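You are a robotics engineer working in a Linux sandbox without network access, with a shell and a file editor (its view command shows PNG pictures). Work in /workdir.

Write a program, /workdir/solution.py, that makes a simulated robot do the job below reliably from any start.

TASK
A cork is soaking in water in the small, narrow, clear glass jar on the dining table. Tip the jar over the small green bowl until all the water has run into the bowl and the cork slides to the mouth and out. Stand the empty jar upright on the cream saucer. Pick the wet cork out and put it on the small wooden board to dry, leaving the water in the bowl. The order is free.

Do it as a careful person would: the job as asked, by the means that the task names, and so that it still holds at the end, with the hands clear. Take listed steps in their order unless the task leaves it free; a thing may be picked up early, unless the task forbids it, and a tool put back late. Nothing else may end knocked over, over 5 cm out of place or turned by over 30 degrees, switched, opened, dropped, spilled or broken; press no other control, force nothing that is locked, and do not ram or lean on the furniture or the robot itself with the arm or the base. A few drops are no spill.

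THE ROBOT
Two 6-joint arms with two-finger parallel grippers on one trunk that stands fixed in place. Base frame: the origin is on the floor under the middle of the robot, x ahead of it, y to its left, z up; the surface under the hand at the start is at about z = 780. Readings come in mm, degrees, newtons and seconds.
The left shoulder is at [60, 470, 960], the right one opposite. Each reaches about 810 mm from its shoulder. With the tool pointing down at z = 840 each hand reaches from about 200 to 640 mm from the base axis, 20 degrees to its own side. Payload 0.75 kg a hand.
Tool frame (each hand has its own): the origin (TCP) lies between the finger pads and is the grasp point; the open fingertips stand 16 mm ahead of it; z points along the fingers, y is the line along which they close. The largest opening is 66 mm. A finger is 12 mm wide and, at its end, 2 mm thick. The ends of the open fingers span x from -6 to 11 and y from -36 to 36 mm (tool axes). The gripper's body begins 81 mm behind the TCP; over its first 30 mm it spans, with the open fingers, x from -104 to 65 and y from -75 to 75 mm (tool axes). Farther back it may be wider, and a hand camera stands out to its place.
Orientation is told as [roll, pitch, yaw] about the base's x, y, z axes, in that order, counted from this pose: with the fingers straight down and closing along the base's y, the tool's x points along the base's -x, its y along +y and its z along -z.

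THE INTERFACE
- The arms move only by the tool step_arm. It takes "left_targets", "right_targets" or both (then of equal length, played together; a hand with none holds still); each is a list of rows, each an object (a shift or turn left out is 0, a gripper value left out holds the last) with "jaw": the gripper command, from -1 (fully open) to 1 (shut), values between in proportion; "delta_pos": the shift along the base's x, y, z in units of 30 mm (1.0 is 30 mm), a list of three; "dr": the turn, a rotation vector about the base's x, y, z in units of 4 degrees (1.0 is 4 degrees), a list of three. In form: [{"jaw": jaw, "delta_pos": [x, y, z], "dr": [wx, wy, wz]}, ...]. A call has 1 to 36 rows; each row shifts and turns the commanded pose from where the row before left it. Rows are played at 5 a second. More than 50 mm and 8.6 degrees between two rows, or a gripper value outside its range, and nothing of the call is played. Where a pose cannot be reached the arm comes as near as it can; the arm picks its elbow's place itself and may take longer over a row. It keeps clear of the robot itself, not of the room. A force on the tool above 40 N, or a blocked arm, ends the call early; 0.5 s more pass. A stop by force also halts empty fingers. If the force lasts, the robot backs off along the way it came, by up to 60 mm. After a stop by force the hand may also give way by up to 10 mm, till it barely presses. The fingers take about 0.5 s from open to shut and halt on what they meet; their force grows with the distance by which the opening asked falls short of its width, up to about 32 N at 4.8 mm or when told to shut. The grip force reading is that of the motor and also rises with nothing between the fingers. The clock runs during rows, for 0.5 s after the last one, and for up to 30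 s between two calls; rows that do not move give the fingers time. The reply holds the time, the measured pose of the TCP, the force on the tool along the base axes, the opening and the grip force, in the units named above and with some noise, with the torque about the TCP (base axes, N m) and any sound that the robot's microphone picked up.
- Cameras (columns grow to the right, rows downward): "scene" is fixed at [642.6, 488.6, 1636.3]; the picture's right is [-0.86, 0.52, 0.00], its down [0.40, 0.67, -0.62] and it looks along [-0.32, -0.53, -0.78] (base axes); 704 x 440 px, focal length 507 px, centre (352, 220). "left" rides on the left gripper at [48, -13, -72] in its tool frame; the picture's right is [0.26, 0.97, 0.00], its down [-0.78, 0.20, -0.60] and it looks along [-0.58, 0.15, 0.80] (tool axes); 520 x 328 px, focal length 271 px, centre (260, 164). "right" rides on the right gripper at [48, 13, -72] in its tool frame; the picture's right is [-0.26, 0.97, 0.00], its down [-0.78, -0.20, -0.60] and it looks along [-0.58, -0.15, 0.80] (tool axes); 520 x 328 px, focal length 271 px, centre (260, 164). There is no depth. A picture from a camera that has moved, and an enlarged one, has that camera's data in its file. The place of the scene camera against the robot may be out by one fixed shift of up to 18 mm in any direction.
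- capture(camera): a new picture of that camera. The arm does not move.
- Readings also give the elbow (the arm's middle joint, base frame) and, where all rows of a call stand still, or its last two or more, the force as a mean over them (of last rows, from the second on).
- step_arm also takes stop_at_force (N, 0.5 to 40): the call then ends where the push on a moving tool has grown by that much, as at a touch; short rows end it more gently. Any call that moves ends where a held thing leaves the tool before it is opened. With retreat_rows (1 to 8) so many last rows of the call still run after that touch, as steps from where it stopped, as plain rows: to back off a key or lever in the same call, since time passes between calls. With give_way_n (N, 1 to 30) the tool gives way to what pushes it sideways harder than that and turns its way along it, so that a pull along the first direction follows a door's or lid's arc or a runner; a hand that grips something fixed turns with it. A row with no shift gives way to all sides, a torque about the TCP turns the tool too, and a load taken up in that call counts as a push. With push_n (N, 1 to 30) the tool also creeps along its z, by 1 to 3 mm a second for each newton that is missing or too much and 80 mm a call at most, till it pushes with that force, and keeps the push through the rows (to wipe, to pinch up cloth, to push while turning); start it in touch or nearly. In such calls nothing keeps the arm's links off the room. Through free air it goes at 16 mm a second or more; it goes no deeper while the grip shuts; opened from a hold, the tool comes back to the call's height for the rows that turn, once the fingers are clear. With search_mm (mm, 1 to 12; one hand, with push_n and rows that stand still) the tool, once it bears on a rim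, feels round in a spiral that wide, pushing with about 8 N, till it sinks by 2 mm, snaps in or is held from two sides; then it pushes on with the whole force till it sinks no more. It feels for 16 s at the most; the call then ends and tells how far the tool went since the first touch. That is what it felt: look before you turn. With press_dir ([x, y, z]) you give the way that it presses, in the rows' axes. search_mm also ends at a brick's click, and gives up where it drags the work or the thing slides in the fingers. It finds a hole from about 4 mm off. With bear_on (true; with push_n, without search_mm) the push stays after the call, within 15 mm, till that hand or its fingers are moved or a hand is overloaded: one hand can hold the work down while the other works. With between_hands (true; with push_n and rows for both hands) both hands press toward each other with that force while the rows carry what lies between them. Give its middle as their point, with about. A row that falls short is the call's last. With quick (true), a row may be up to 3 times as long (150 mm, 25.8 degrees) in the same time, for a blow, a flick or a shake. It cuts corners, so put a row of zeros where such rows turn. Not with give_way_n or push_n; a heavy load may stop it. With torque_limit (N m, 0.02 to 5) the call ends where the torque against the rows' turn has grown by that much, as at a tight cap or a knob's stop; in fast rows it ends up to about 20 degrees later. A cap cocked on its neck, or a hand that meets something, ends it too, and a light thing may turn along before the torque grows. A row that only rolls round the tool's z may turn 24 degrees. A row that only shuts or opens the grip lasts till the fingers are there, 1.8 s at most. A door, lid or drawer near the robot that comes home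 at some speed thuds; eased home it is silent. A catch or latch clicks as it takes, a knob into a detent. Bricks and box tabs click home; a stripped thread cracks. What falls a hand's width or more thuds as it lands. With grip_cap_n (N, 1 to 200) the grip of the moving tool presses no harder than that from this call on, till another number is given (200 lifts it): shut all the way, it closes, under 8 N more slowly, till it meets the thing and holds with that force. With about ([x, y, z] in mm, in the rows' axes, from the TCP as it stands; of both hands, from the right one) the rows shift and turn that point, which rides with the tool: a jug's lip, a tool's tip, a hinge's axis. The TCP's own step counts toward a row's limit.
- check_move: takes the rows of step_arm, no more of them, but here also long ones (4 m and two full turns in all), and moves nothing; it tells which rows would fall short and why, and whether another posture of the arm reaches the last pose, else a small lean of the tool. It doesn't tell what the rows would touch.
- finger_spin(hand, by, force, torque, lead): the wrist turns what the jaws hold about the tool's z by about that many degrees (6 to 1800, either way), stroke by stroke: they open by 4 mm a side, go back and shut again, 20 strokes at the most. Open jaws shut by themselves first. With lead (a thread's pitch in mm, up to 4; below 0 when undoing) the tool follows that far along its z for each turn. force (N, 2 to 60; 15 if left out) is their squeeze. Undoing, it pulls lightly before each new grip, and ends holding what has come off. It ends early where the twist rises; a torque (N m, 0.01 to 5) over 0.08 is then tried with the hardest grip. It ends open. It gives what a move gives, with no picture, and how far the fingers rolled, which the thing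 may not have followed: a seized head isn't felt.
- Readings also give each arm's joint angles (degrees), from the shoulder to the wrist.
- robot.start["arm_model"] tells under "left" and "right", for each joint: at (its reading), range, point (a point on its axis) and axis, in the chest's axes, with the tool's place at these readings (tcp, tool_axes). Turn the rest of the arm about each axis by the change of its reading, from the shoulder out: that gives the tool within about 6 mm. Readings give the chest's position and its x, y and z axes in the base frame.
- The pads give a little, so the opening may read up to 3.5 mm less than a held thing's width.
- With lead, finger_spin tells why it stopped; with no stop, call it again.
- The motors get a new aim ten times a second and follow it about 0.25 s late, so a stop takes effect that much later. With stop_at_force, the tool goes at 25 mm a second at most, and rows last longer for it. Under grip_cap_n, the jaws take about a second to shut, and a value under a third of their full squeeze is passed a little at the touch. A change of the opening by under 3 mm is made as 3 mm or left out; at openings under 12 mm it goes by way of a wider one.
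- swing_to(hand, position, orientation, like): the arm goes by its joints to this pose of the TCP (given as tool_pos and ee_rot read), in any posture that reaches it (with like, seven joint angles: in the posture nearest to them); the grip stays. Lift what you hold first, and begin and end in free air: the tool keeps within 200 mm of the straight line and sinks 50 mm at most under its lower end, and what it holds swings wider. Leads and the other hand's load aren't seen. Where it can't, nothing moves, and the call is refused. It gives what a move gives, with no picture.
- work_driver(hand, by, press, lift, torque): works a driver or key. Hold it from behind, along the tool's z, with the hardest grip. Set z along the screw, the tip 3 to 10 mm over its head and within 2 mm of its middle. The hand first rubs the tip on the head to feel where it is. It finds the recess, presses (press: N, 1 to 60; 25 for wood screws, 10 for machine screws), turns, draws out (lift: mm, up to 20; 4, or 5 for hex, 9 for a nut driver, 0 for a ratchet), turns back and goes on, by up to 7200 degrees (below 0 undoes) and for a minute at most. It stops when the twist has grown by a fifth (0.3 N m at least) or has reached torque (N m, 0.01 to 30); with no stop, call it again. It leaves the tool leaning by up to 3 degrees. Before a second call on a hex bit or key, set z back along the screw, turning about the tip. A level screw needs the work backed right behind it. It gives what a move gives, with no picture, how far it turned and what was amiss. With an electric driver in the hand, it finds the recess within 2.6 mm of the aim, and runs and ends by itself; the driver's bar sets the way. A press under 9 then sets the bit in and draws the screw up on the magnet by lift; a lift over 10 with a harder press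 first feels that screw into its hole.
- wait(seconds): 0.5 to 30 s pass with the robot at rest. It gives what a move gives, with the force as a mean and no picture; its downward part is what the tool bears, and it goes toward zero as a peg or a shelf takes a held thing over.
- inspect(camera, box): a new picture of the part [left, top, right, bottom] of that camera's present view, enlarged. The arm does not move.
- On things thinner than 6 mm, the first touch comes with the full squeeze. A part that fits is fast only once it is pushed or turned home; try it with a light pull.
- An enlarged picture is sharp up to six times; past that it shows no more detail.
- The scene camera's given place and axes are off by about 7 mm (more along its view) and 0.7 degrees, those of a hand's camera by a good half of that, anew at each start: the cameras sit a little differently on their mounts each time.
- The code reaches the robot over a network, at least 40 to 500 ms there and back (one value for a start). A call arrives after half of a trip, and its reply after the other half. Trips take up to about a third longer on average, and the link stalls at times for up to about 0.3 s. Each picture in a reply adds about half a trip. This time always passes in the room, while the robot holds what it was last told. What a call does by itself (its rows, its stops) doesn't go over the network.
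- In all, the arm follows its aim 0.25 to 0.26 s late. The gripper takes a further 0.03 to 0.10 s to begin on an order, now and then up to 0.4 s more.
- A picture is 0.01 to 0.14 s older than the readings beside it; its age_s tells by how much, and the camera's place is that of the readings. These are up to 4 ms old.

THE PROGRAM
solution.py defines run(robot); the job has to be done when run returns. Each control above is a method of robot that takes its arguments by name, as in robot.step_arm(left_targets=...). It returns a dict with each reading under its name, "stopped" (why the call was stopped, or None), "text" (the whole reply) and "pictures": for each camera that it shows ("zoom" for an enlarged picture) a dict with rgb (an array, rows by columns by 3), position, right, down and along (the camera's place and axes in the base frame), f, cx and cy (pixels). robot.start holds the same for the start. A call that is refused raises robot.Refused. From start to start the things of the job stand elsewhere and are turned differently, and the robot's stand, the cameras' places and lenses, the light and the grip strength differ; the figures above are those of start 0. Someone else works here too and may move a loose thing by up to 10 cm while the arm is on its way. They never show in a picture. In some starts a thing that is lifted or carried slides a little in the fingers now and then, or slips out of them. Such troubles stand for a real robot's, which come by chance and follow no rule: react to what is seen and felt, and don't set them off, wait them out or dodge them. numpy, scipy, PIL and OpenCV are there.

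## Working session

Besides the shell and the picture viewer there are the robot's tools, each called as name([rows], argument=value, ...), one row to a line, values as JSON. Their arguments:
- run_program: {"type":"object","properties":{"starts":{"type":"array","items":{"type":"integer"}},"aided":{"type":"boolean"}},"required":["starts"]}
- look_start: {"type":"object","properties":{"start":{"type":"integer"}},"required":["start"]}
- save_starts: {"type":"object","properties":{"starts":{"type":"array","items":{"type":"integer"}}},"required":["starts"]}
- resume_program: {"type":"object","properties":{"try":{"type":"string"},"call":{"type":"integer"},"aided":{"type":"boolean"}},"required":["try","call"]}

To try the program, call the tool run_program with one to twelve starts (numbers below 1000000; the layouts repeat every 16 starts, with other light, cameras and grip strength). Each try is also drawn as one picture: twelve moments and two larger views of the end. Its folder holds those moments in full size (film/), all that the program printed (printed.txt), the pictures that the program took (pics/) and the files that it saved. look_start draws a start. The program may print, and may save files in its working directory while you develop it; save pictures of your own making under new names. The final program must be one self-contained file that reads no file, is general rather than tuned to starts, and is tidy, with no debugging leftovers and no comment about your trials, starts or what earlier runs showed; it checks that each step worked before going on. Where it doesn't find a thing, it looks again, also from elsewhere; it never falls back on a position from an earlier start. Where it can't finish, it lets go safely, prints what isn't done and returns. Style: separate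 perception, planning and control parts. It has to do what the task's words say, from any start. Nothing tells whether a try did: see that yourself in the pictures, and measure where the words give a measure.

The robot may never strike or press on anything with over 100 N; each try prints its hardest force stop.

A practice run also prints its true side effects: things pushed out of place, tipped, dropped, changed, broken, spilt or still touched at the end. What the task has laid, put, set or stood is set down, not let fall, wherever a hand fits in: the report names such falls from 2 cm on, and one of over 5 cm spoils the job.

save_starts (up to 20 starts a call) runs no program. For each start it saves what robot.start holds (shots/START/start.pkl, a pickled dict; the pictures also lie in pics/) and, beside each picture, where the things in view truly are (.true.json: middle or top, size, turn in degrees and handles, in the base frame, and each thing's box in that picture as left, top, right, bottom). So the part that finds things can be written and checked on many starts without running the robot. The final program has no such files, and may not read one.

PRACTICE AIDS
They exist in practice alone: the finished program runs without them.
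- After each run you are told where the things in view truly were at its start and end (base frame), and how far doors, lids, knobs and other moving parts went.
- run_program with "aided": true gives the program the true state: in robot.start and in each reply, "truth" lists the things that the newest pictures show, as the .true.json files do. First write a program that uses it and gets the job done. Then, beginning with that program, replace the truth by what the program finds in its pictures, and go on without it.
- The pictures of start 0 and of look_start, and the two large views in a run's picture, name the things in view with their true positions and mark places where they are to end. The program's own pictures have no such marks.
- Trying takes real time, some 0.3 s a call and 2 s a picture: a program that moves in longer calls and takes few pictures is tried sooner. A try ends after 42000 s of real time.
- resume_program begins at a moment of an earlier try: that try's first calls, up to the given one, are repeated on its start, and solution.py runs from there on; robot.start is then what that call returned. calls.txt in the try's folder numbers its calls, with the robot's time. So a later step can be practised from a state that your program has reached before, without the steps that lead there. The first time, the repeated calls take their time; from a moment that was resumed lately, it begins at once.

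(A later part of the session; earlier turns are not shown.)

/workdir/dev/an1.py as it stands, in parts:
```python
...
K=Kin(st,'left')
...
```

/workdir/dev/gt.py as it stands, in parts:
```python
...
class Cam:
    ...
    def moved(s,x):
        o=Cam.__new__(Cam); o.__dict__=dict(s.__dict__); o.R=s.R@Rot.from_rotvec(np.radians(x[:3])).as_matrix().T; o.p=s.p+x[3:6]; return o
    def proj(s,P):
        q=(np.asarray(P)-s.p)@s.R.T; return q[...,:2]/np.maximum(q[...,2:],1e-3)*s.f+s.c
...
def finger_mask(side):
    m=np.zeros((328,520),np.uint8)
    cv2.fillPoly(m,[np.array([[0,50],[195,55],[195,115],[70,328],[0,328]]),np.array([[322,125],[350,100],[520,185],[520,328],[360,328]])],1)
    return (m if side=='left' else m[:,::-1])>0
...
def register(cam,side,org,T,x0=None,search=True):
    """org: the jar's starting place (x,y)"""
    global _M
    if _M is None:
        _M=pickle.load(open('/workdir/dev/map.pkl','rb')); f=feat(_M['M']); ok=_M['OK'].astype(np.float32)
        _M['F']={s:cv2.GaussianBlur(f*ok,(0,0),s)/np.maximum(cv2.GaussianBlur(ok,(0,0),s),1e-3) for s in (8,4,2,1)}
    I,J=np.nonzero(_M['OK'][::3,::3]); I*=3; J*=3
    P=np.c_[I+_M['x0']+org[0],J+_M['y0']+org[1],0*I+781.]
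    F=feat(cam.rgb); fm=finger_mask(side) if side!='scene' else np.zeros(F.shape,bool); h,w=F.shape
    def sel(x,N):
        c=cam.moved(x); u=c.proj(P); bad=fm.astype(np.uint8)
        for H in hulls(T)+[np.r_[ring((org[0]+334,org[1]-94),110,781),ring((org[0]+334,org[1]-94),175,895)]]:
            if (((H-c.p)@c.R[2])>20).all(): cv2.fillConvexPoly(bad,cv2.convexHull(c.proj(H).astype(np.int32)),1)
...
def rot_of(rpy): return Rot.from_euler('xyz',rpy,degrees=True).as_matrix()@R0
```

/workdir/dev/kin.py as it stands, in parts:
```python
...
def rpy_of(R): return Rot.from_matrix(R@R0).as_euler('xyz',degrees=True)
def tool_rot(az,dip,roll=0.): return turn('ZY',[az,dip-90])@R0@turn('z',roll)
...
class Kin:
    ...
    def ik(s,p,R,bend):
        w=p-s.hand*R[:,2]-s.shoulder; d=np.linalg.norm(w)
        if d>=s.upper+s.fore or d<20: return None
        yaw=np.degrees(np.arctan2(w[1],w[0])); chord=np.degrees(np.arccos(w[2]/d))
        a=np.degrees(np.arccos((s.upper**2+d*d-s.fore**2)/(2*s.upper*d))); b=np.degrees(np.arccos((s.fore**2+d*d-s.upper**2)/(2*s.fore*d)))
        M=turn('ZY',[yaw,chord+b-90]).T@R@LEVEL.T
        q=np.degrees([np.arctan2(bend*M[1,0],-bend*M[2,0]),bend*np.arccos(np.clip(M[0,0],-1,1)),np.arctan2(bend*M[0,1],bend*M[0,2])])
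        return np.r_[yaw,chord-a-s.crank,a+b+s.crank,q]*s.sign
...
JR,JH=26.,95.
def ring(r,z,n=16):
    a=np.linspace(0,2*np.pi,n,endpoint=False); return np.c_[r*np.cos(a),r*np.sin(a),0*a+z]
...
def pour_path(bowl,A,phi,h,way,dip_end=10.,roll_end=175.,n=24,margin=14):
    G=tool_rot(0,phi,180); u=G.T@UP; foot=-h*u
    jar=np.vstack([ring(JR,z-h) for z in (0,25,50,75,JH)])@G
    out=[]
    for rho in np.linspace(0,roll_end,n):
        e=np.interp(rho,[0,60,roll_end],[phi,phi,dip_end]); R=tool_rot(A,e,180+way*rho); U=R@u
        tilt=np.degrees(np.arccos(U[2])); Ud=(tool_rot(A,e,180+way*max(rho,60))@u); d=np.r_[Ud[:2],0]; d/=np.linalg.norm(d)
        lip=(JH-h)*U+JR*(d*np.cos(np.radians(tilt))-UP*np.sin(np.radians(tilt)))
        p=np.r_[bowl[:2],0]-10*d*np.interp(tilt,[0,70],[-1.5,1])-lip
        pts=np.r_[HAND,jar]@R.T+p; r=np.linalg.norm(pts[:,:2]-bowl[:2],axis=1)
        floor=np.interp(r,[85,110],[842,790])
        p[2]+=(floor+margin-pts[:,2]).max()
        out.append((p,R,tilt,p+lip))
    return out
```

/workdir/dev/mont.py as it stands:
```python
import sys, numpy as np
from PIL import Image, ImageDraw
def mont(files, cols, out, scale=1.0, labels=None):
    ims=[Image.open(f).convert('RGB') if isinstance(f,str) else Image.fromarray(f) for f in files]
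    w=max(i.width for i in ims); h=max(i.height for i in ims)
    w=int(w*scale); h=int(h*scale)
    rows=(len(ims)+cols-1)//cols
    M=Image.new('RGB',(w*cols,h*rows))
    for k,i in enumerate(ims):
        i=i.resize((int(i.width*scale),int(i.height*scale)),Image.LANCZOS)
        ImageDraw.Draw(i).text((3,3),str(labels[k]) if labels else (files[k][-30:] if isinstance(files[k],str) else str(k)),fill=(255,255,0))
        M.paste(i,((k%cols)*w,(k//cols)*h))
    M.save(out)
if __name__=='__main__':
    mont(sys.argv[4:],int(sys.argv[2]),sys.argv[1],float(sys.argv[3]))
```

```bash
cd /workdir; sed -i 's/np.arccos(U\[2\])/np.arccos(min(1,U[2]))/' dev/kin.py; python3 dev/an1.py | sed -n 8,16p
cat > dev/ex2.py <<'E'
import pickle,time
np.set_printoptions(suppress=True,linewidth=200,precision=1)
LOG=[]; MOT=[]
class Arm:
    def __init__(s,robot,side):
        s.robot=robot; s.side=side; s.K=Kin(robot.start,side); s.take(robot.start); s.cp=s.p.copy(); s.cR=s.R.copy(); s.jaw=-1.
    def take(s,r):
        s.r=r; s.p=np.array(r[s.side+'_tool_pos']); s.R=rot_of(r[s.side+'_ee_rot']); s.q=np.delete(r[s.side+'_joint angles'],2)
        s.w=r[s.side+'_gripper_width']; s.F=np.array(r[s.side+'_wrist_force'])
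    def follow(s,poses,v=40.,w=8.,hold=0,tag='',**kw):
        rows=[]; q0=s.q
        for p,R in poses:
            dp=np.array(p)-s.cp; dr=Rot.from_matrix(R@s.cR.T).as_rotvec(degrees=True)
            n=int(max(1,np.ceil(np.linalg.norm(dp)/v),np.ceil(np.linalg.norm(dr)/w)))
            rows+=[dict(jaw=s.jaw,delta_pos=(dp/n/30).tolist(),dr=(dr/n/4).tolist())]*n; s.cp=np.array(p,float); s.cR=R
        rows+=[dict(jaw=s.jaw)]*hold
        for i in range(0,len(rows),36):
            r=s.robot.step_arm(**{s.side+'_targets':rows[i:i+36]},**kw); s.take(r)
            extra=[l for l in r['text'].split('\n') if not l.startswith(('left_','right_','chest','clock','truth'))and 'allow a turn' not in l]
            if extra: print('   TEXT',extra)
            if r['stopped']: print('STOP',r['stopped']); break
        qc=s.K.ik(s.cp,s.cR,np.sign(s.q[4])); MOT.append((s.side,q0,qc,s.q,s.F))
        print(tag,'t=%.1f'%r['clock'],'cmd',s.cp,'err',s.p-s.cp,'q',s.q,'dq',None if qc is None else s.q-qc,'F',s.F,'w',s.w,r[s.side+'_grip_force'])
        return r
    def move(s,p,R=None,**kw): return s.follow([(p,s.cR if R is None else R)],**kw)
    def settle(s,p,R,tag='',n=2,**kw):
        s.move(s.cp+p-s.p,R,tag=tag,**kw)
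        for i in range(n):
            if np.linalg.norm(p-s.p)<1.5: break
            s.move(s.cp+p-s.p,R,tag=tag+'+')
    def swing(s,p,R,bend):
        q=s.K.ik(p,R,bend); r=s.robot.swing_to(hand=s.side,position=p.tolist(),orientation=rpy_of(R).tolist(),like=np.insert(q,2,0).tolist()); s.take(r)
        s.cp=p.copy(); s.cR=R; print('swing t=%.1f'%r['clock'],s.p-p,s.q,q,r['text'][:300])
    def snap(s,tag):
        r=s.robot.capture(camera=s.side); LOG.append((tag,r)); return r
def dump(): pickle.dump(LOG,open('log.pkl','wb')); pickle.dump(MOT,open('mot.pkl','wb'))
def scene_zoom(robot,P,half,tag='zoom'):
    c=Cam(robot.start['pictures']['scene']); u=c.proj(P); k=half*c.f/np.linalg.norm(P-c.p)
    b=[int(max(0,u[0]-k*1.6)),int(max(0,u[1]-k)),int(min(704,u[0]+k*1.6)),int(min(440,u[1]+k))]
    r=robot.inspect(camera='scene',box=b); LOG.append((tag,r)); return r
def run(robot):
    try: main(robot)
    finally: dump()
def main(robot):
    LOG.append(('start',robot.start)); TT=robot.start['truth']
    T={t['name']:np.array(t['centre']) for t in TT}; org=T['glass jar'].copy()
    L=Arm(robot,'left'); Rr=Arm(robot,'right')
    c=Cam(robot.start['pictures']['left']); b=c.R@(L.p-c.p)
    def err(tag,x0=None):
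        r=L.snap(tag); c=Cam(r['pictures']['left']); T.update({t['name']:np.array(t['centre']) for t in r['truth']})
        x,q=register(c,'left',org,TT,x0,search=x0 is None); t=c.moved(x); e=t.p+t.R.T@b-c.p-c.R.T@b; print('   reg',x,q,'tcp err',e); return e,x
    scene_zoom(robot,org,130)
    Rr.move([330,-330,1060],tag='park')
    bearing=lambda P:np.degrees(np.arctan2(P[1]-470,P[0]-60))
    phi=33; h=65
    jar=T['glass jar']; R=tool_rot(bearing(jar)+20,phi,180)
    L.swing(np.r_[jar[:2],1020],R,-1); e,x=err('hover')
    jar=T['glass jar']; L.settle(np.r_[jar[:2],950]-e,R,'down',n=0); e,x=err('hover2',x)
    jar=T['glass jar']; L.settle(np.r_[jar[:2],905]-e,R,'down'); e,x=err('hover3',x)
    L.settle(np.r_[jar[:2],870]-e,R,'down',n=1,v=15); e,x=err('hover4',x)
    L.settle(np.r_[jar[:2],781+h]-e,R,'down',n=1,v=15); L.snap('at'); scene_zoom(robot,jar,130)
    L.jaw=1.; L.move(L.cp,hold=3,tag='shut',grip_cap_n=25); L.snap('shut'); zg=L.p[2]
    L.move(L.cp+[0,0,90],v=25,tag='lift'); print(L.snap('lifted')['truth'])
    bowl=T['bowl']; P=pour_path(bowl,bearing(bowl)+20,phi,h,1)
    L.move(P[0][0]+[0,0,15]-e,P[0][1],v=25,tag='over'); e,x=err('over',x)
    bowl=T['bowl']; P=pour_path(bowl,bearing(bowl)+20,phi,h,1); off=L.cp-L.p-e
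    for i0,i1,w in [(0,9,8),(9,12,3),(12,15,3),(15,18,4),(18,21,4),(21,24,4)]:
        L.follow([(p+off,R) for p,R,_,_ in P[i0:i1]],w=w,tag='pour %.0f'%P[i1-1][2]); L.snap('pour'); print(scene_zoom(robot,bowl+[0,0,40],130)['truth']); print('   want',P[i1-1][0]-e,'is',L.p)
    L.follow([(p+off+[0,0,15],R) for p,R,_,_ in P[::-1]],tag='back'); L.snap('back')
    s=T['saucer']; R=tool_rot(bearing(s)+20,phi,180)
    L.settle(np.r_[s[:2],930]-e,R,'saucer',n=0); e,x=err('saucer',x); s=T['saucer']
    L.settle(np.r_[s[:2]-e[:2],zg+30],R,'saucer',n=1); L.snap('saucer2')
    for i in range(7):
        L.move(L.cp-[0,0,6],hold=2,tag='lower')
        if L.p[2]<zg+1: break
    L.snap('set'); L.jaw=-1.; L.move(L.cp,hold=2,tag='open'); L.snap('open'); L.move(L.cp+[0,0,120],v=20,tag='up'); L.snap('up')
    Rr.move(np.r_[bowl[:2],950],tool_rot(40,85),tag='cork'); print(Rr.snap('cork')['truth'])
    Rr.move(np.r_[bowl[:2],880],tool_rot(40,85),tag='cork'); Rr.snap('cork')
E
cat dev/gt.py dev/kin.py dev/ex2.py | sed 's/^def ring(r,z,n=16)/def ring0(r,z,n=16)/; s/\[ring(JR/[ring0(JR/' > solution.py
python3 - <<'E'
import pickle,base64,zlib,cv2,numpy as np
M=pickle.load(open('/workdir/dev/map.pkl','rb'))
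a=base64.b64encode(cv2.imencode('.jpg',M['M'],[1,95])[1]).decode(); b=base64.b64encode(cv2.imencode('.png',M['OK'])[1]).decode()
open('/workdir/dev/mapembed.py','w').write(f"import base64\ndef load_map(): return dict(M=cv2.imdecode(np.frombuffer(base64.b64decode('{a}'),np.uint8),1),OK=cv2.imdecode(np.frombuffer(base64.b64decode('{b}'),np.uint8),0),x0={M['x0']},y0={M['y0']})\n")
s=open('/workdir/solution.py').read().replace("pickle.load(open('/workdir/dev/map.pkl','rb'))","load_map()")+open('/workdir/dev/mapembed.py').read()
open('/workdir/solution.py','w').write(s); print(len(s))
E
python3 -c "import solution"
```

```text
[402. -70.] 639  -30:  25 -20:  14 -10:   2 10:   2 20:  14 30:  25 40:  22
[418. -43.] 626  -30:  25 -20:  13 -10:   2 10:   2 20:  13 30:  25 40:  24
[354. -65.] 610  -30:  25 -20:  13 -10:   2 10:   2 20:  13 30:  25 40:  26
[555. -90.] 747  -30: -99 -20:   6 -10:   6 10:   6 20:   6 30: -99 40: -99
[ 514. -120.] 744  -30:  -0 -20:   7 -10:   5 10:   5 20:   7 30:  -0 40: -99
[ 367. -140.] 683  -30:  18 -20:  14 -10:   3 10:   3 20:  14 30:  18 40:  14
[ 580. -130.] 794  -30: -99 -20: -99 -10: -99 10: -99 20: -99 30: -99 40: -99
[330.   0.] 542  -30:  25 -20:  14 -10:   5 10:   5 20:  14 30:  25 40:  35
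[411.  -63.7 921. ] 0 [389.7 -78.6 951. ] [ 63.1  34.7  83.7 108.2 -22.3  85. ]
167595
```

run_program(starts=[0], aided=true)

```text
start 0: the program ran to its end; ended at 61 s after 60 calls; force stops 0; side effects: none; picture: runs/003_start0/film.png
truly, at the start (base frame, mm): glass jar middle [470.0, 70.0, 828.0], turned -90.0 degrees; bowl middle [402.0, -70.0, 811.0], turned -136.0 degrees; saucer middle [470.0, 230.0, 789.0], turned -90.0 degrees; wooden board middle [470.0, -280.0, 791.0], turned -90.0 degrees
truly, at the end (base frame, mm): glass jar middle [474.0, 230.0, 833.0], turned -76.0 degrees; bowl middle [401.0, -70.0, 811.0], turned -135.0 degrees; saucer middle [474.0, 229.0, 789.0], turned -91.0 degrees; cork middle [411.0, -64.0, 798.0], turned -122.0 degrees; wooden board middle [470.0, -280.0, 791.0], turned -90.0 degrees; terracotta bowl middle [804.0, -24.0, 836.0], turned -90.0 degrees; stale round loaf middle [803.0, -24.0, 814.0], turned -90.0 degrees; table cloth middle [796.0, -19.0, 770.0], its own corners [[264.0, 68.0, 596.0], [733.0, -509.0, 557.0], [1381.0, -111.0, 645.0], [855.0, 513.0, 601.0]], 87% lying open; bread loaf middle [816.0, -22.0, 872.0]
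.8  0.1 -0.2 -0.7 -0.5] F [-5.3  4.8 17.5] w 46.8 24.7
lower t=53.7 cmd [469.7 241.1 838.6] err [ 2.9 -2.7 14.2] q [ 39.3  21.9 128.4  45.9 -34.9 155.1] dq [ 0.2 -1.5  0.  -0.  -0.8 -1. ] F [-9.4  6.6 21.4] w 46.8 24.5
   TEXT ["left hand out of reach, approached as far as the arm can: row 1 (row 1: the arm can't take that pose from this posture; short by 0.0 mm and 3.0 degrees)"]
open t=55.3 cmd [469.7 241.1 838.6] err [ 3.1 -2.8 14.4] q [ 39.3  21.9 128.3  46.  -34.9 154.9] dq [ 0.2 -1.5 -0.1  0.1 -0.8 -1.2] F [-0.7  0.9 -0.2] w 65.9 0.1
up t=57.3 cmd [469.7 241.1 958.6] err [ -3.5   3.1 -21. ] q [ 39.4   6.5 127.3  73.  -25.8 123.9] dq [  0.3   2.3   2.9 -12.2  -1.9  12.1] F [ 0.  -0.4 -8. ] w 65.9 0.1
cork t=59.9 cmd [402. -70. 950.] err [-1.5 -6.3  0.7] q [49.1 31.2 65.7  0.  78.4  9.6] dq [-0.7 -1.2  1.8  0.9 -0.5 -0.3] F [-13.4 -14.1  -5.2] w 65.9 0.0
[{'name': 'glass jar', 'centre': [474.0, 230.0, 833.0], 'size': [52.0, 52.0, 95.0], 'yaw': -76.0, 'tilt': 0, 'foot_top_z': [786.0, 881.0]}, {'name': 'bowl', 'centre': [401.0, -70.0, 811.0], 'size': [140.0, 133.0, 61.0], 'yaw': -135.0, 'tilt': 0, 'foot_top_z': [781.0, 842.0]}, {'name': 'saucer', 'centre': [474.0, 229.0, 789.0], 'size': [150.0, 150.0, 17.0], 'yaw': -91.0, 'tilt': 0, 'foot_top_z': [781.0, 798.0]}, {'name': 'cork', 'centre': [411.0, -64.0, 798.0], 'size': [23.0, 23.0, 40.0], 'yaw': -122.0, 'tilt': 90, 'foot_top_z': [782.0, 815.0]}, {'name': 'wooden board', 'centre': [470.0, -280.0, 791.0], 'size': [160.0, 150.0, 20.0], 'yaw': -90.0, 'tilt': 0, 'foot_top_z': [781.0, 801.0]}, {'name': 'terracotta bowl', 'centre': [804.0, -24.0, 836.0], 'size': [280.0, 280.0, 111.0], 'yaw': -90.0, 'tilt': 0, 'foot_top_z': [781.0, 892.0]}, {'name': 'bread loaf', 'centre': [816.0, -22.0, 872.0], 'corners': [[887.0, -51.0, 871.0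], [781.0, 51.0, 863.0], [750.0, 0.0, 867.0], [854.0, -95.0, 871.0]], 'top_z': 913.0}, {'name': 'stale round loaf', 'centre': [803.0, -24.0, 814.0], 'size': [164.0, 164.0, 52.0], 'yaw': -90.0, 'tilt': 0, 'foot_top_z': [788.0, 840.0]}, {'name': 'table cloth', 'centre': [796.0, -19.0, 770.0], 'corners': [[1378.0, -200.0, 762.0], [994.0, 512.0, 773.0], [264.0, 202.0, 759.0], [563.0, -512.0, 770.0]], 'top_z': 785.0, 'own_corners': [[264.0, 68.0, 596.0], [733.0, -509.0, 557.0], [1381.0, -111.0, 645.0], [855.0, 513.0, 601.0]], 'lies_open': 0.87}]
cork t=61.1 cmd [402. -70. 880.] err [-0.2 -4.1  5. ] q [49.2 34.6 72.7  0.  67.7  9.4] dq [-0.6 -1.   0.8  0.9  0.1 -0.7] F [2.  2.3 5. ] w 65.9 0.1
```

```bash
cd /workdir; grep -v "^\[{" runs/003_start0/printed.txt | cut -c1-330; grep "^\[{" runs/003_start0/printed.txt | python3 -c "
import sys
for l in sys.stdin:
    print([(t['name'][:5],t['centre'],t.get('tilt')) for t in eval(l) if t['name'] in('glass jar','cork','bowl')])
"; ls runs/003_start0/pics/*.png | xargs -n1 basename | tr '\n' ' '
```

```text
park t=2.0 cmd [ 330. -330. 1060.] err [ 1.3  1.3 -1.3] q [ 27.6  -9.1 100.5  -0.1  90.1  27.4] dq [-0.1  1.  -0.8  0.3  0.8 -0.3] F [12.   7.1  6. ] w 65.9 0.1
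swing t=5.4 [ -0.9  -2.9 -10.9] [ 52.4  16.7  94.9 122.2 -27.5  70.3] [ 52.1  15.6  94.7 122.9 -27.8  69.8] clock: 5.4
left_tool_pos: [469.1, 67.1, 1009.1]
left_ee_rot: [-1.2, 56.2, 154.3]
left_wrist_force: [5.6, -6.9, 0.2]
left_ft_torque: [-0.19, -0.05, -0.33]
left_gripper_width: 65.9
left_grip_force: 0.0
left_joint angles: [52.4, 16.7, 0.0, 94.9, 122.2, -27.5, 70.3]
left_elbow: [146.9, 356.9, 1230.2]
ri
   reg [-1.8  0.4 -0.7  3.7 -5.5  2.4] 0.9758196507017329 tcp err [ 2.9 -8.4  3. ]
down t=7.4 cmd [468.   81.3 957.9] err [-0.8 -0.6 -2.6] q [ 51.7  19.4 102.5 100.9 -23.4  94.2] dq [ 0.3  0.4 -0.1  0.2 -0.5  0.2] F [ 0.  -2.6  4.5] w 65.9 0.1
   reg [-1.6  1.1 -1.   2.8 -6.1  0.7] 0.9671133216112419 tcp err [ 0.8 -8.9  0.9]
down t=8.9 cmd [470.1  79.4 906.7] err [-1.1 -0.9 -2.5] q [ 51.6  25.3 104.5  82.2 -23.  114.3] dq [ 0.3  0.3 -0.   0.5 -0.3 -0.3] F [ 0.4 -3.   3.9] w 65.9 0.1
   reg [-1.4  1.5 -1.   1.1 -6.7 -1.5] 0.9732538086712897 tcp err [-1.6 -9.1 -1.5]
down t=10.8 cmd [472.6  80.  873.9] err [-1.6 -1.  -3.2] q [ 51.2  29.6 105.1  70.2 -23.5 126.8] dq [ 0.2  0.3  0.1 -0.2  0.1  0.3] F [ 0.8 -2.5  4.5] w 65.9 0.1
   reg [-1.2  1.7 -0.9  1.7 -5.8 -2.4] 0.9845755491623839 tcp err [-1.2 -7.9 -2.6]
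down t=12.3 cmd [472.8  78.9 851.8] err [-1.9 -0.  -3.3] q [ 51.1  32.5 105.2  63.9 -24.4 133.8] dq [ 0.   0.1  0.3 -0.4  0.4  0.5] F [ 1.8 -0.9  4.8] w 65.9 0.1
shut t=15.1 cmd [472.8  78.9 851.8] err [-1.8  1.  -4.3] q [ 51.1  32.6 105.3  64.3 -24.7 133.3] dq [ 0.   0.2  0.4 -0.   0.1  0. ] F [-0.7  3.6  5.5] w 47.2 25.2
lift t=16.8 cmd [472.8  78.9 941.8] err [ -4.4   4.3 -31.5] q [ 51.2  24.  103.4  95.3 -22.4  99.7] dq [ 0.1  2.6  1.  -0.2 -0.1  0.2] F [ 0.8 -1.  -9.2] w 47.2 25.2
over t=18.8 cmd [412.2 -55.8 938.6] err [ -0.9   3.7 -12.6] q [ 62.5  32.6  85.8 111.5 -22.4  81.3] dq [-0.1  0.6  1.  -0.5  0.   0.7] F [-6.4 15.   1.9] w 47.2 24.9
   reg [-2.   2.  -1.9 13.1  2.6  1.8] 0.9773774872065594 tcp err [ 9.2 -0.8  2.3]
pour 50 t=21.6 cmd [428.9 -48.7 927.7] err [-1.8  0.3 -7.6] q [ 60.7  33.8  85.3 108.  -20.4  23.7] dq [ 0.3  0.5  0.3 -0.8 -0.3  1.6] F [-0.9 -0.5  3.3] w 47.2 25.0
   want [428.  -45.  915.1] is [427.1 -48.4 920.1]
pour 70 t=24.7 cmd [436.4 -53.2 904.3] err [-2.  -0.1 -7.4] q [ 60.4  37.5  86.4  82.3 -19.7  26.3] dq [ 0.1  0.5  0.1  0.8  0.4 -0.3] F [ 0.2 -0.2  3.2] w 47.2 25.0
   want [435.5 -49.5 891.7] is [434.4 -53.3 896.9]
pour 90 t=27.5 cmd [432.2 -61.9 903.6] err [-0.6  1.4 -8.8] q [ 61.6  39.1  87.1  67.3 -23.7  18.8] dq [0.  0.6 0.2 0.2 0.1 0.4] F [0.6 1.6 4.1] w 47.2 24.7
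   want [431.3 -58.2 891.1] is [431.6 -60.5 894.8]
pour 109 t=29.7 cmd [423.5 -69.9 905.5] err [ 0.2  0.6 -7.3] q [ 63.2  40.2  87.6  58.5 -28.5   5.1] dq [-0.   0.6 -0.1  0.6  0.3 -0.1] F [ 2.3 -1.7  5.2] w 46.8 24.5
   want [422.6 -66.2 892.9] is [423.7 -69.3 898.2]
   TEXT ['heard: thud']
pour 126 t=31.9 cmd [412.8 -75.9 918.8] err [  0.4   1.1 -12.1] q [ 64.8  40.3  88.8  53.3 -33.3 -12.2] dq [-0.2  1.   0.   0.1  0.4  0.6] F [ 4.2 -4.6  1.8] w 46.8 24.7
   want [411.9 -72.1 906.3] is [413.2 -74.8 906.7]
pour 137 t=34.1 cmd [403.6 -78.9 921.1] err [ 1.5  1.4 -8.7] q [ 66.1  41.   90.   48.2 -39.  -29.7] dq [-0.2  0.6  0.   0.3  0.6  0.4] F [ 1.8 -1.5  4.5] w 46.8 24.9
   want [402.7 -75.2 908.6] is [405.1 -77.5 912.4]
back t=40.0 cmd [402.7 -66.6 946.2] err [ -1.    4.5 -26.8] q [ 64.   34.1  83.7 115.1 -24.2  77.9] dq [-0.2  1.8  1.  -0.2  0.3  0.1] F [-1.8  5.1 -3.2] w 46.8 24.4
saucer t=42.4 cmd [461.8 226.4 954.5] err [ -1.   -2.2 -18.8] q [ 42.4   7.8 123.8  86.  -26.4 113.1] dq [ 0.4  2.5 -0.2 -0.1 -0.2  0.2] F [  9.9 -10.1  -6.4] w 46.8 24.6
   reg [-1.7  1.2 -0.9  3.9 -4.9 -0.2] 0.9366984467700817 tcp err [ 1.8 -7.8 -0.3]
saucer t=44.0 cmd [469.2 240.  896.3] err [-1.6 -3.3 -3.1] q [ 39.7  13.7 127.4  61.3 -27.5 138.7] dq [ 0.4  0.4 -0.3  0.5  0.2 -0.3] F [ 1.7 -1.6  5. ] w 46.8 24.8
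saucer+ t=44.9 cmd [469.7 241.1 880.6] err [-1.8 -2.  -3.4] q [ 39.4  16.3 128.1  56.  -29.  144.5] dq [ 0.3  0.4 -0.   0.3  0.2 -0.1] F [ 0.8 -2.2  5.4] w 46.8 25.0
lower t=46.2 cmd [469.7 241.1 874.6] err [-1.5 -1.9 -3.4] q [ 39.3  17.3 128.1  54.4 -29.6 146.2] dq [ 0.2  0.4 -0.1  0.4  0.3 -0.3] F [ 1.2 -2.4  5.8] w 46.8 25.2
lower t=47.5 cmd [469.7 241.1 868.6] err [-1.3 -1.9 -3.2] q [ 39.3  18.4 128.2  52.8 -30.3 148.1] dq [ 0.2  0.5 -0.1  0.3  0.2 -0.2] F [ 1.6 -2.6  5.7] w 46.8 24.2
lower t=48.7 cmd [469.7 241.1 862.6] err [-2.1 -1.3 -4.1] q [ 39.3  19.4 128.5  51.1 -31.1 150. ] dq [ 0.2  0.4  0.1  0.1  0.1 -0. ] F [ 2.2 -3.   5.1] w 46.8 24.9
lower t=50.0 cmd [469.7 241.1 856.6] err [-1.9 -1.  -3.1] q [ 39.3  20.3 128.5  49.8 -31.8 151.4] dq [ 0.2  0.2  0.1  0.2  0.1 -0.3] F [-2.6  0.4  6.5] w 46.8 24.6
lower t=51.2 cmd [469.7 241.1 850.6] err [-0.1 -1.5  2.9] q [ 39.3  20.9 128.5  48.3 -33.  152.8] dq [ 0.2 -0.3  0.1 -0.  -0.4 -0.4] F [-5.1  2.2 13.3] w 46.8 25.1
lower t=52.4 cmd [469.7 241.1 844.6] err [ 1.4 -1.9  8.4] q [ 39.3  21.5 128.5  46.9 -34.1 154.2] dq [ 0.2 -0.8  0.1 -0.2 -0.7 -0.5] F [-5.3  4.8 17.5] w 46.8 24.7
lower t=53.7 cmd [469.7 241.1 838.6] err [ 2.9 -2.7 14.2] q [ 39.3  21.9 128.4  45.9 -34.9 155.1] dq [ 0.2 -1.5  0.  -0.  -0.8 -1. ] F [-9.4  6.6 21.4] w 46.8 24.5
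   TEXT ["left hand out of reach, approached as far as the arm can: row 1 (row 1: the arm can't take that pose from this posture; short by 0.0 mm and 3.0 degrees)"]
open t=55.3 cmd [469.7 241.1 838.6] err [ 3.1 -2.8 14.4] q [ 39.3  21.9 128.3  46.  -34.9 154.9] dq [ 0.2 -1.5 -0.1  0.1 -0.8 -1.2] F [-0.7  0.9 -0.2] w 65.9 0.1
up t=57.3 cmd [469.7 241.1 958.6] err [ -3.5   3.1 -21. ] q [ 39.4   6.5 127.3  73.  -25.8 123.9] dq [  0.3   2.3   2.9 -12.2  -1.9  12.1] F [ 0.  -0.4 -8. ] w 65.9 0.1
cork t=59.9 cmd [402. -70. 950.] err [-1.5 -6.3  0.7] q [49.1 31.2 65.7  0.  78.4  9.6] dq [-0.7 -1.2  1.8  0.9 -0.5 -0.3] F [-13.4 -14.1  -5.2] w 65.9 0.0
cork t=61.1 cmd [402. -70. 880.] err [-0.2 -4.1  5. ] q [49.2 34.6 72.7  0.  67.7  9.4] dq [-0.6 -1.   0.8  0.9  0.1 -0.7] F [2.  2.3 5. ] w 65.9 0.1
[('glass', [469.0, 74.0, 893.0], 2), ('bowl', [402.0, -70.0, 811.0], 0), ('cork', [468.0, 75.0, 877.0], 36)]
[('glass', [437.0, -51.0, 910.0], 49), ('bowl', [402.0, -70.0, 811.0], 0), ('cork', [448.0, -44.0, 899.0], 83)]
[('glass', [447.0, -55.0, 889.0], 69), ('bowl', [402.0, -70.0, 811.0], 0), ('cork', [461.0, -52.0, 883.0], 89)]
[('glass', [446.0, -64.0, 893.0], 88), ('bowl', [402.0, -70.0, 811.0], 0), ('cork', [451.0, -62.0, 884.0], 91)]
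[('glass', [438.0, -76.0, 901.0], 107), ('bowl', [402.0, -70.0, 811.0], 0), ('cork', [444.0, -73.0, 893.0], 107)]
[('glass', [425.0, -85.0, 913.0], 123), ('bowl', [402.0, -70.0, 811.0], 0), ('cork', [410.0, -51.0, 798.0], 90)]
[('glass', [414.0, -91.0, 921.0], 134), ('bowl', [402.0, -70.0, 811.0], 0), ('cork', [410.0, -51.0, 798.0], 90)]
[('glass', [474.0, 230.0, 833.0], 0), ('bowl', [401.0, -70.0, 811.0], 0), ('cork', [411.0, -64.0, 798.0], 90)]
000_left.png 000_right.png 000_scene.png 001_zoom.png 005_left.png 007_left.png 009_left.png 012_left.png 014_left.png 015_zoom.png 017_left.png 020_left.png 022_left.png 024_left.png 026_zoom.png 028_left.png 029_zoom.png 032_left.png 033_zoom.png 035_left.png 036_zoom.png 038_left.png 039_zoom.png 042_left.png 043_zoom.png 046_left.png 048_left.png 051_left.png 061_left.png 063_left.png 065_left.png 068_right.png 070_right.png 
```

View /workdir/runs/003_start0/film.png

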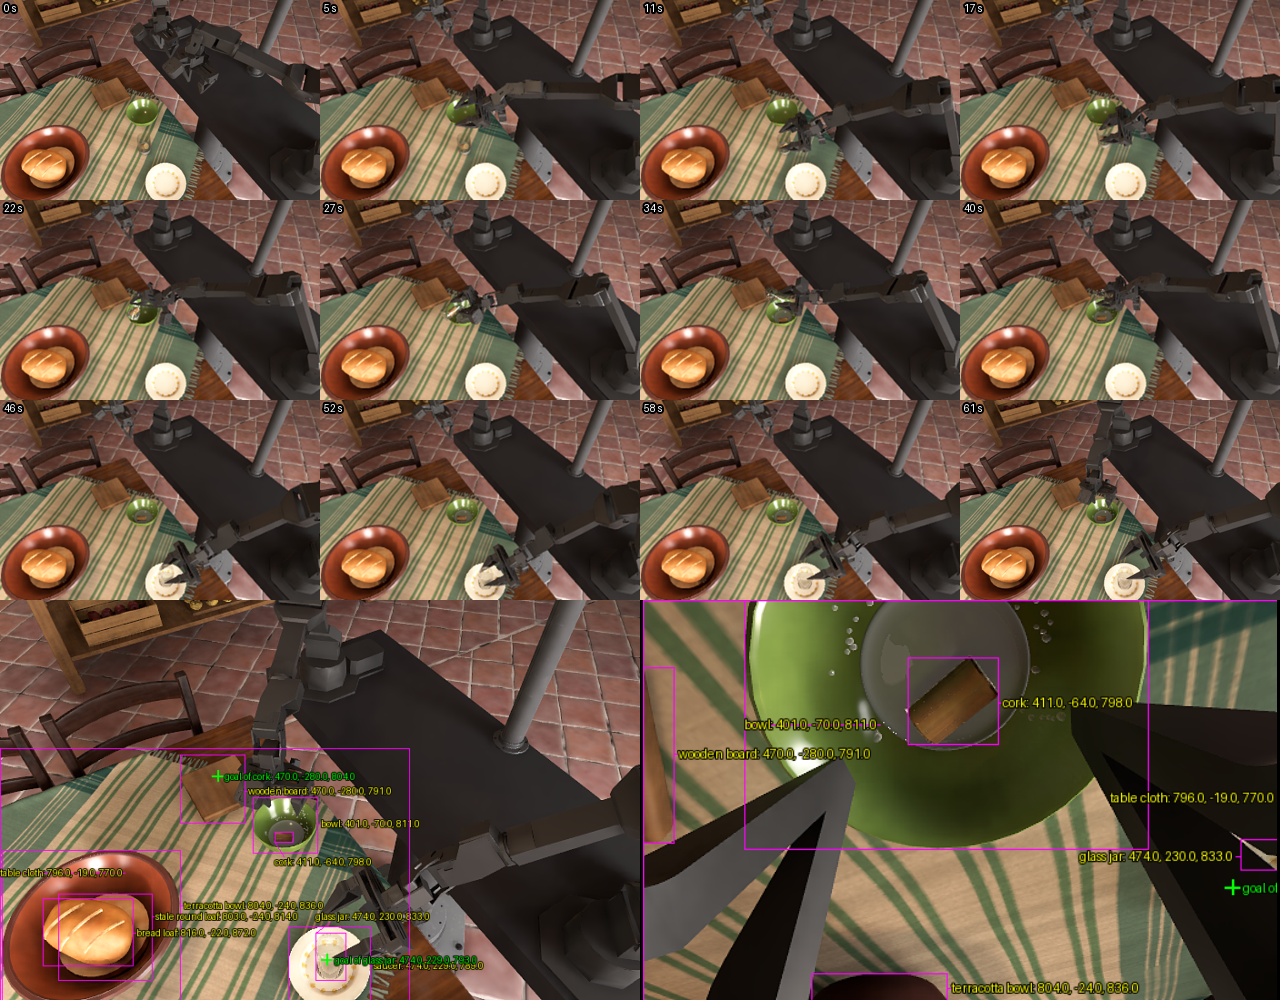

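```bash
cd /workdir/runs/003_start0/pics; python3 /workdir/dev/mont.py /workdir/dev/m0.png 3 1 0{05,07,09,12,14,17,20,22,24,28,32,35}_left.png;  python3 /workdir/dev/mont.py /workdir/dev/m1.png 3 1 0{38,42,46,48,51,61,63,65}_left.png 068_right.png; python3 /workdir/dev/mont.py /workdir/dev/m2.png 3 .75 0{01,15,29,33,36,39}_zoom.png
```

```text
(no output)
```

View /workdir/dev/m0.png

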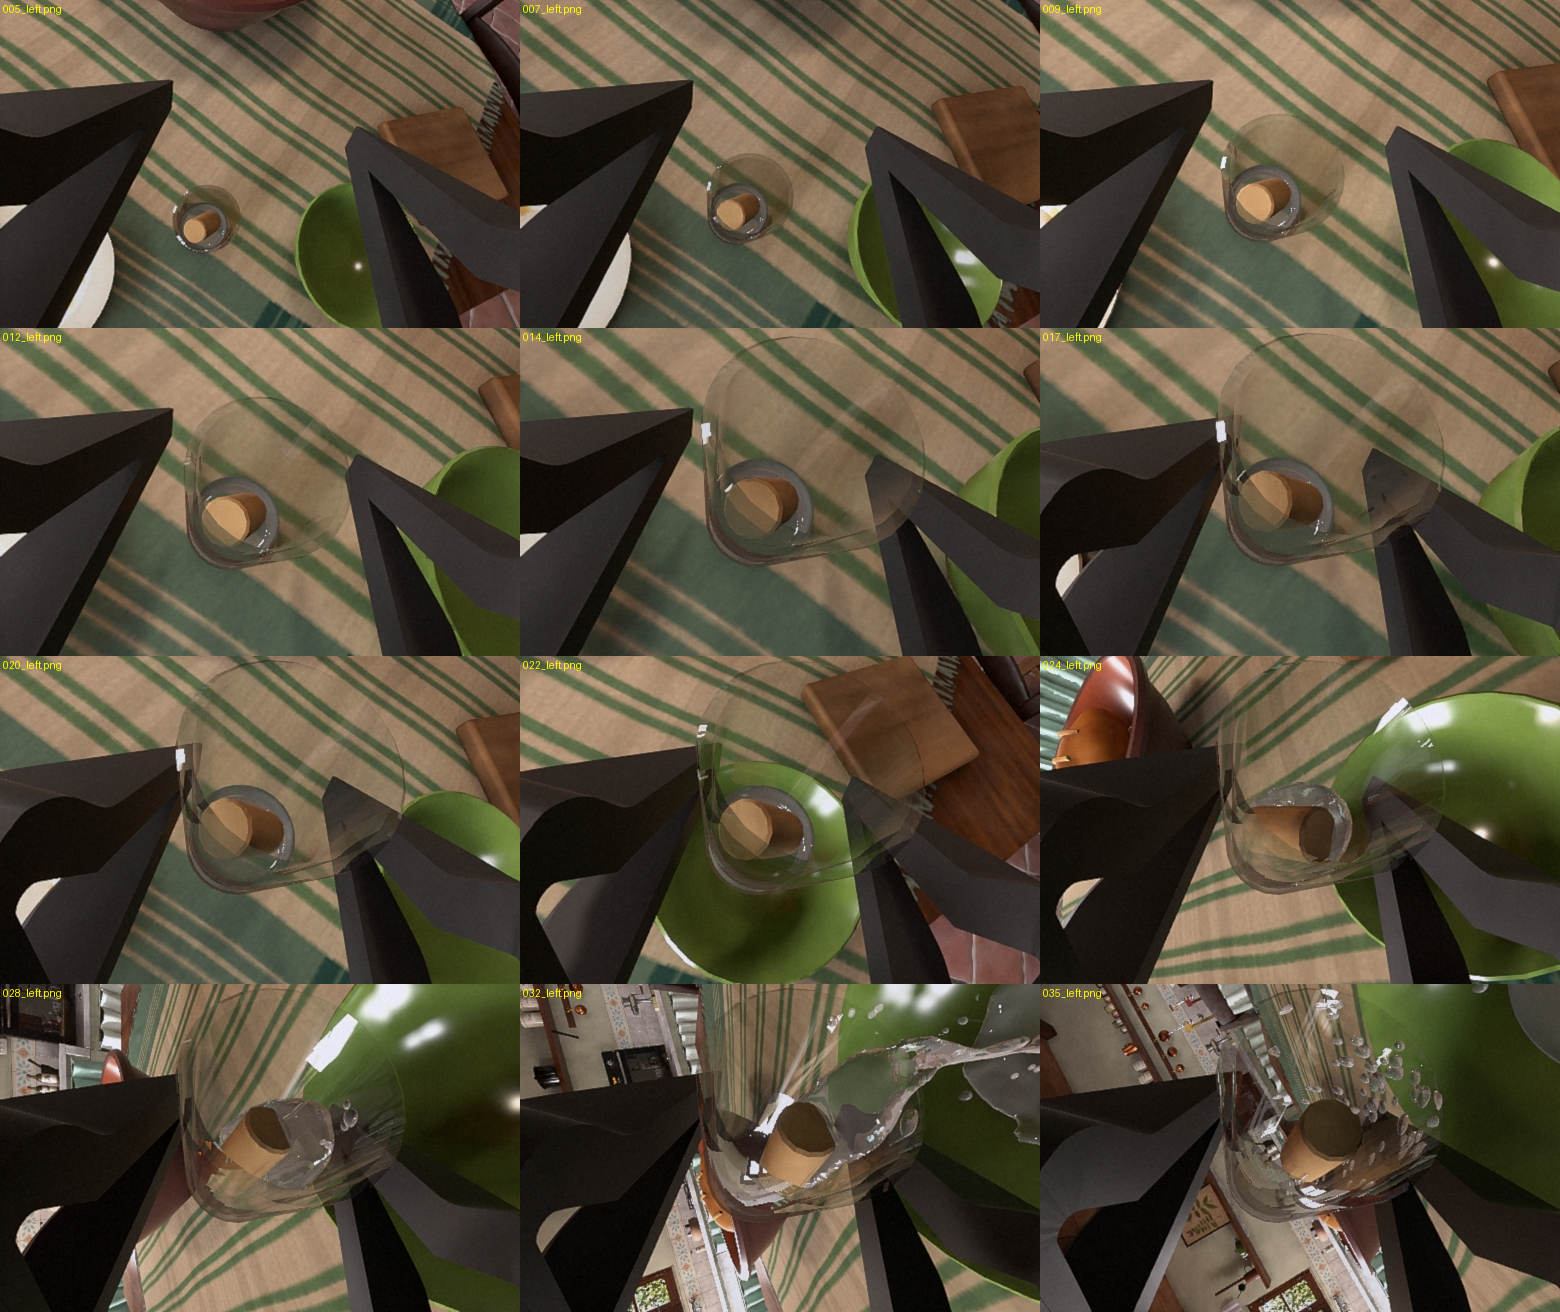

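View /workdir/dev/m1.png

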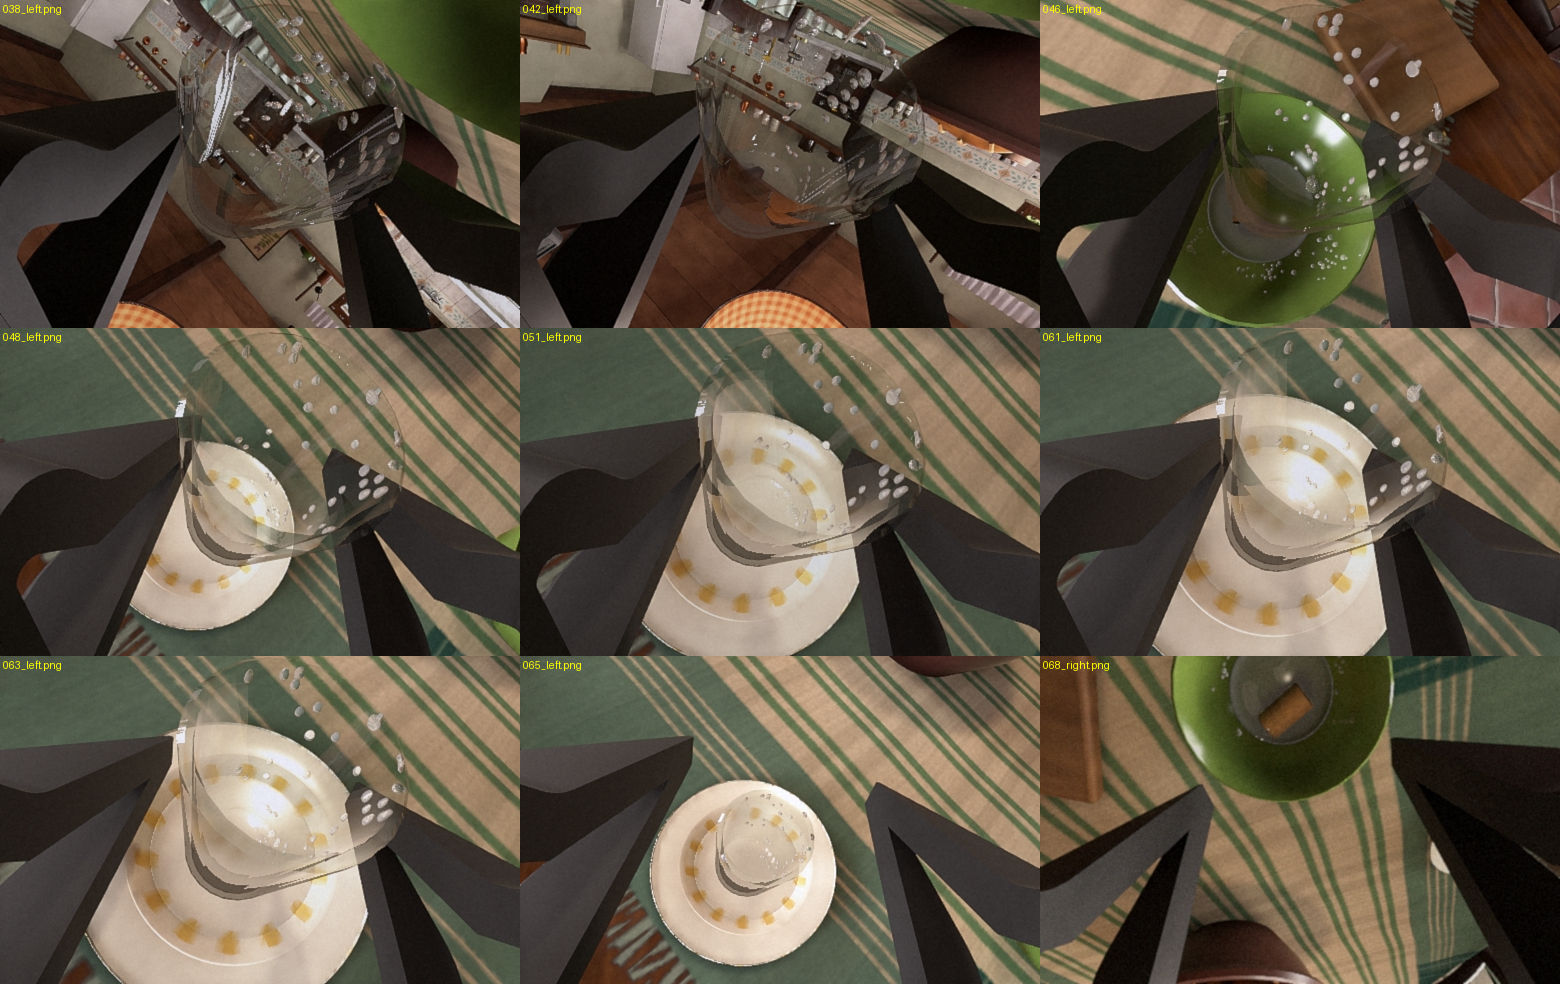

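View /workdir/dev/m2.png

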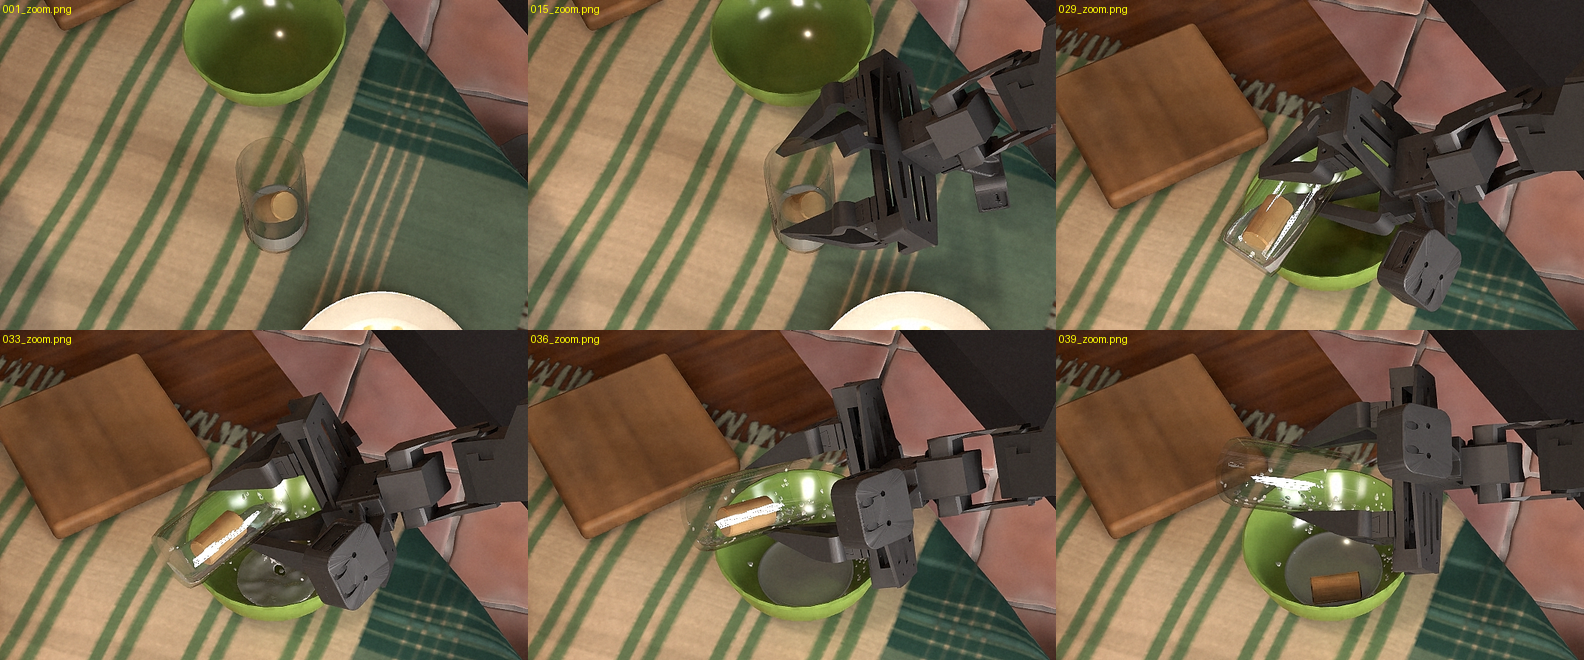

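```bash
cd /workdir; cat > dev/flat.py <<'E'
import sys; sys.path.insert(0,'dev')
from gt import *
from mont import mont
from PIL import Image
def flat(rgb,mask,s=1.0):
    f=cv2.GaussianBlur(rgb.astype(np.float32),(0,0),s)
    g=np.r_[cv2.Sobel(f,-1,1,0)[mask],cv2.Sobel(f,-1,0,1)[mask]]; m=np.r_[f[mask],f[mask]]
    w=np.ones(len(g))
    for i in range(3):
        n=np.linalg.solve((g*w[:,None]).T@g,m.mean(0)); n/=n@m.mean(0); r=g@n; w=1/(1+(r/(3*np.median(abs(r))))**2)
    return f@n.astype(np.float32),n
ims=[]
for f,side in [('runs/003_start0/pics/005_left.png','left'),('runs/003_start0/pics/007_left.png','left'),('runs/003_start0/pics/009_left.png','left'),('runs/003_start0/pics/012_left.png','left'),('runs/003_start0/pics/001_zoom.png','s'),('runs/002_start13/pics/015_left.png','left')]+[(f'shots/{s}/pics/000_left.png','left') for s in (1,4,5,6,9,15)]:
    rgb=np.array(Image.open(f).convert('RGB'))
    mask=~finger_mask('left') if side=='left' else np.ones(rgb.shape[:2],bool)
    mask[:,:130]=0; mask[:,330:]=0; mask[:60]=0; mask[260:]=0
    F,n=flat(rgb,mask); print(f,(n*100).round(2))
    ims.append(np.dstack([np.clip((F-.4)*255/1.0,0,255).astype(np.uint8)]*3)[:328,:520])
mont(ims,3,'dev/m0.png')
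E
python3 dev/flat.py
```

```text
runs/003_start0/pics/005_left.png [-0.49  2.79 -1.72]
runs/003_start0/pics/007_left.png [-0.57  2.85 -1.61]
runs/003_start0/pics/009_left.png [-0.47  2.55 -1.51]
runs/003_start0/pics/012_left.png [-0.58  2.79 -1.54]
runs/003_start0/pics/001_zoom.png [-0.57  2.03 -0.76]
runs/002_start13/pics/015_left.png [-0.43  3.17 -2.29]
shots/1/pics/000_left.png [-1.06  3.6  -1.81]
shots/4/pics/000_left.png [-0.79  2.58 -1.23]
shots/5/pics/000_left.png [-0.82  2.97 -1.65]
shots/6/pics/000_left.png [-0.81  2.52 -1.2 ]
shots/9/pics/000_left.png [-0.68  2.4  -1.2 ]
shots/15/pics/000_left.png [-0.3   2.71 -2.06]
```

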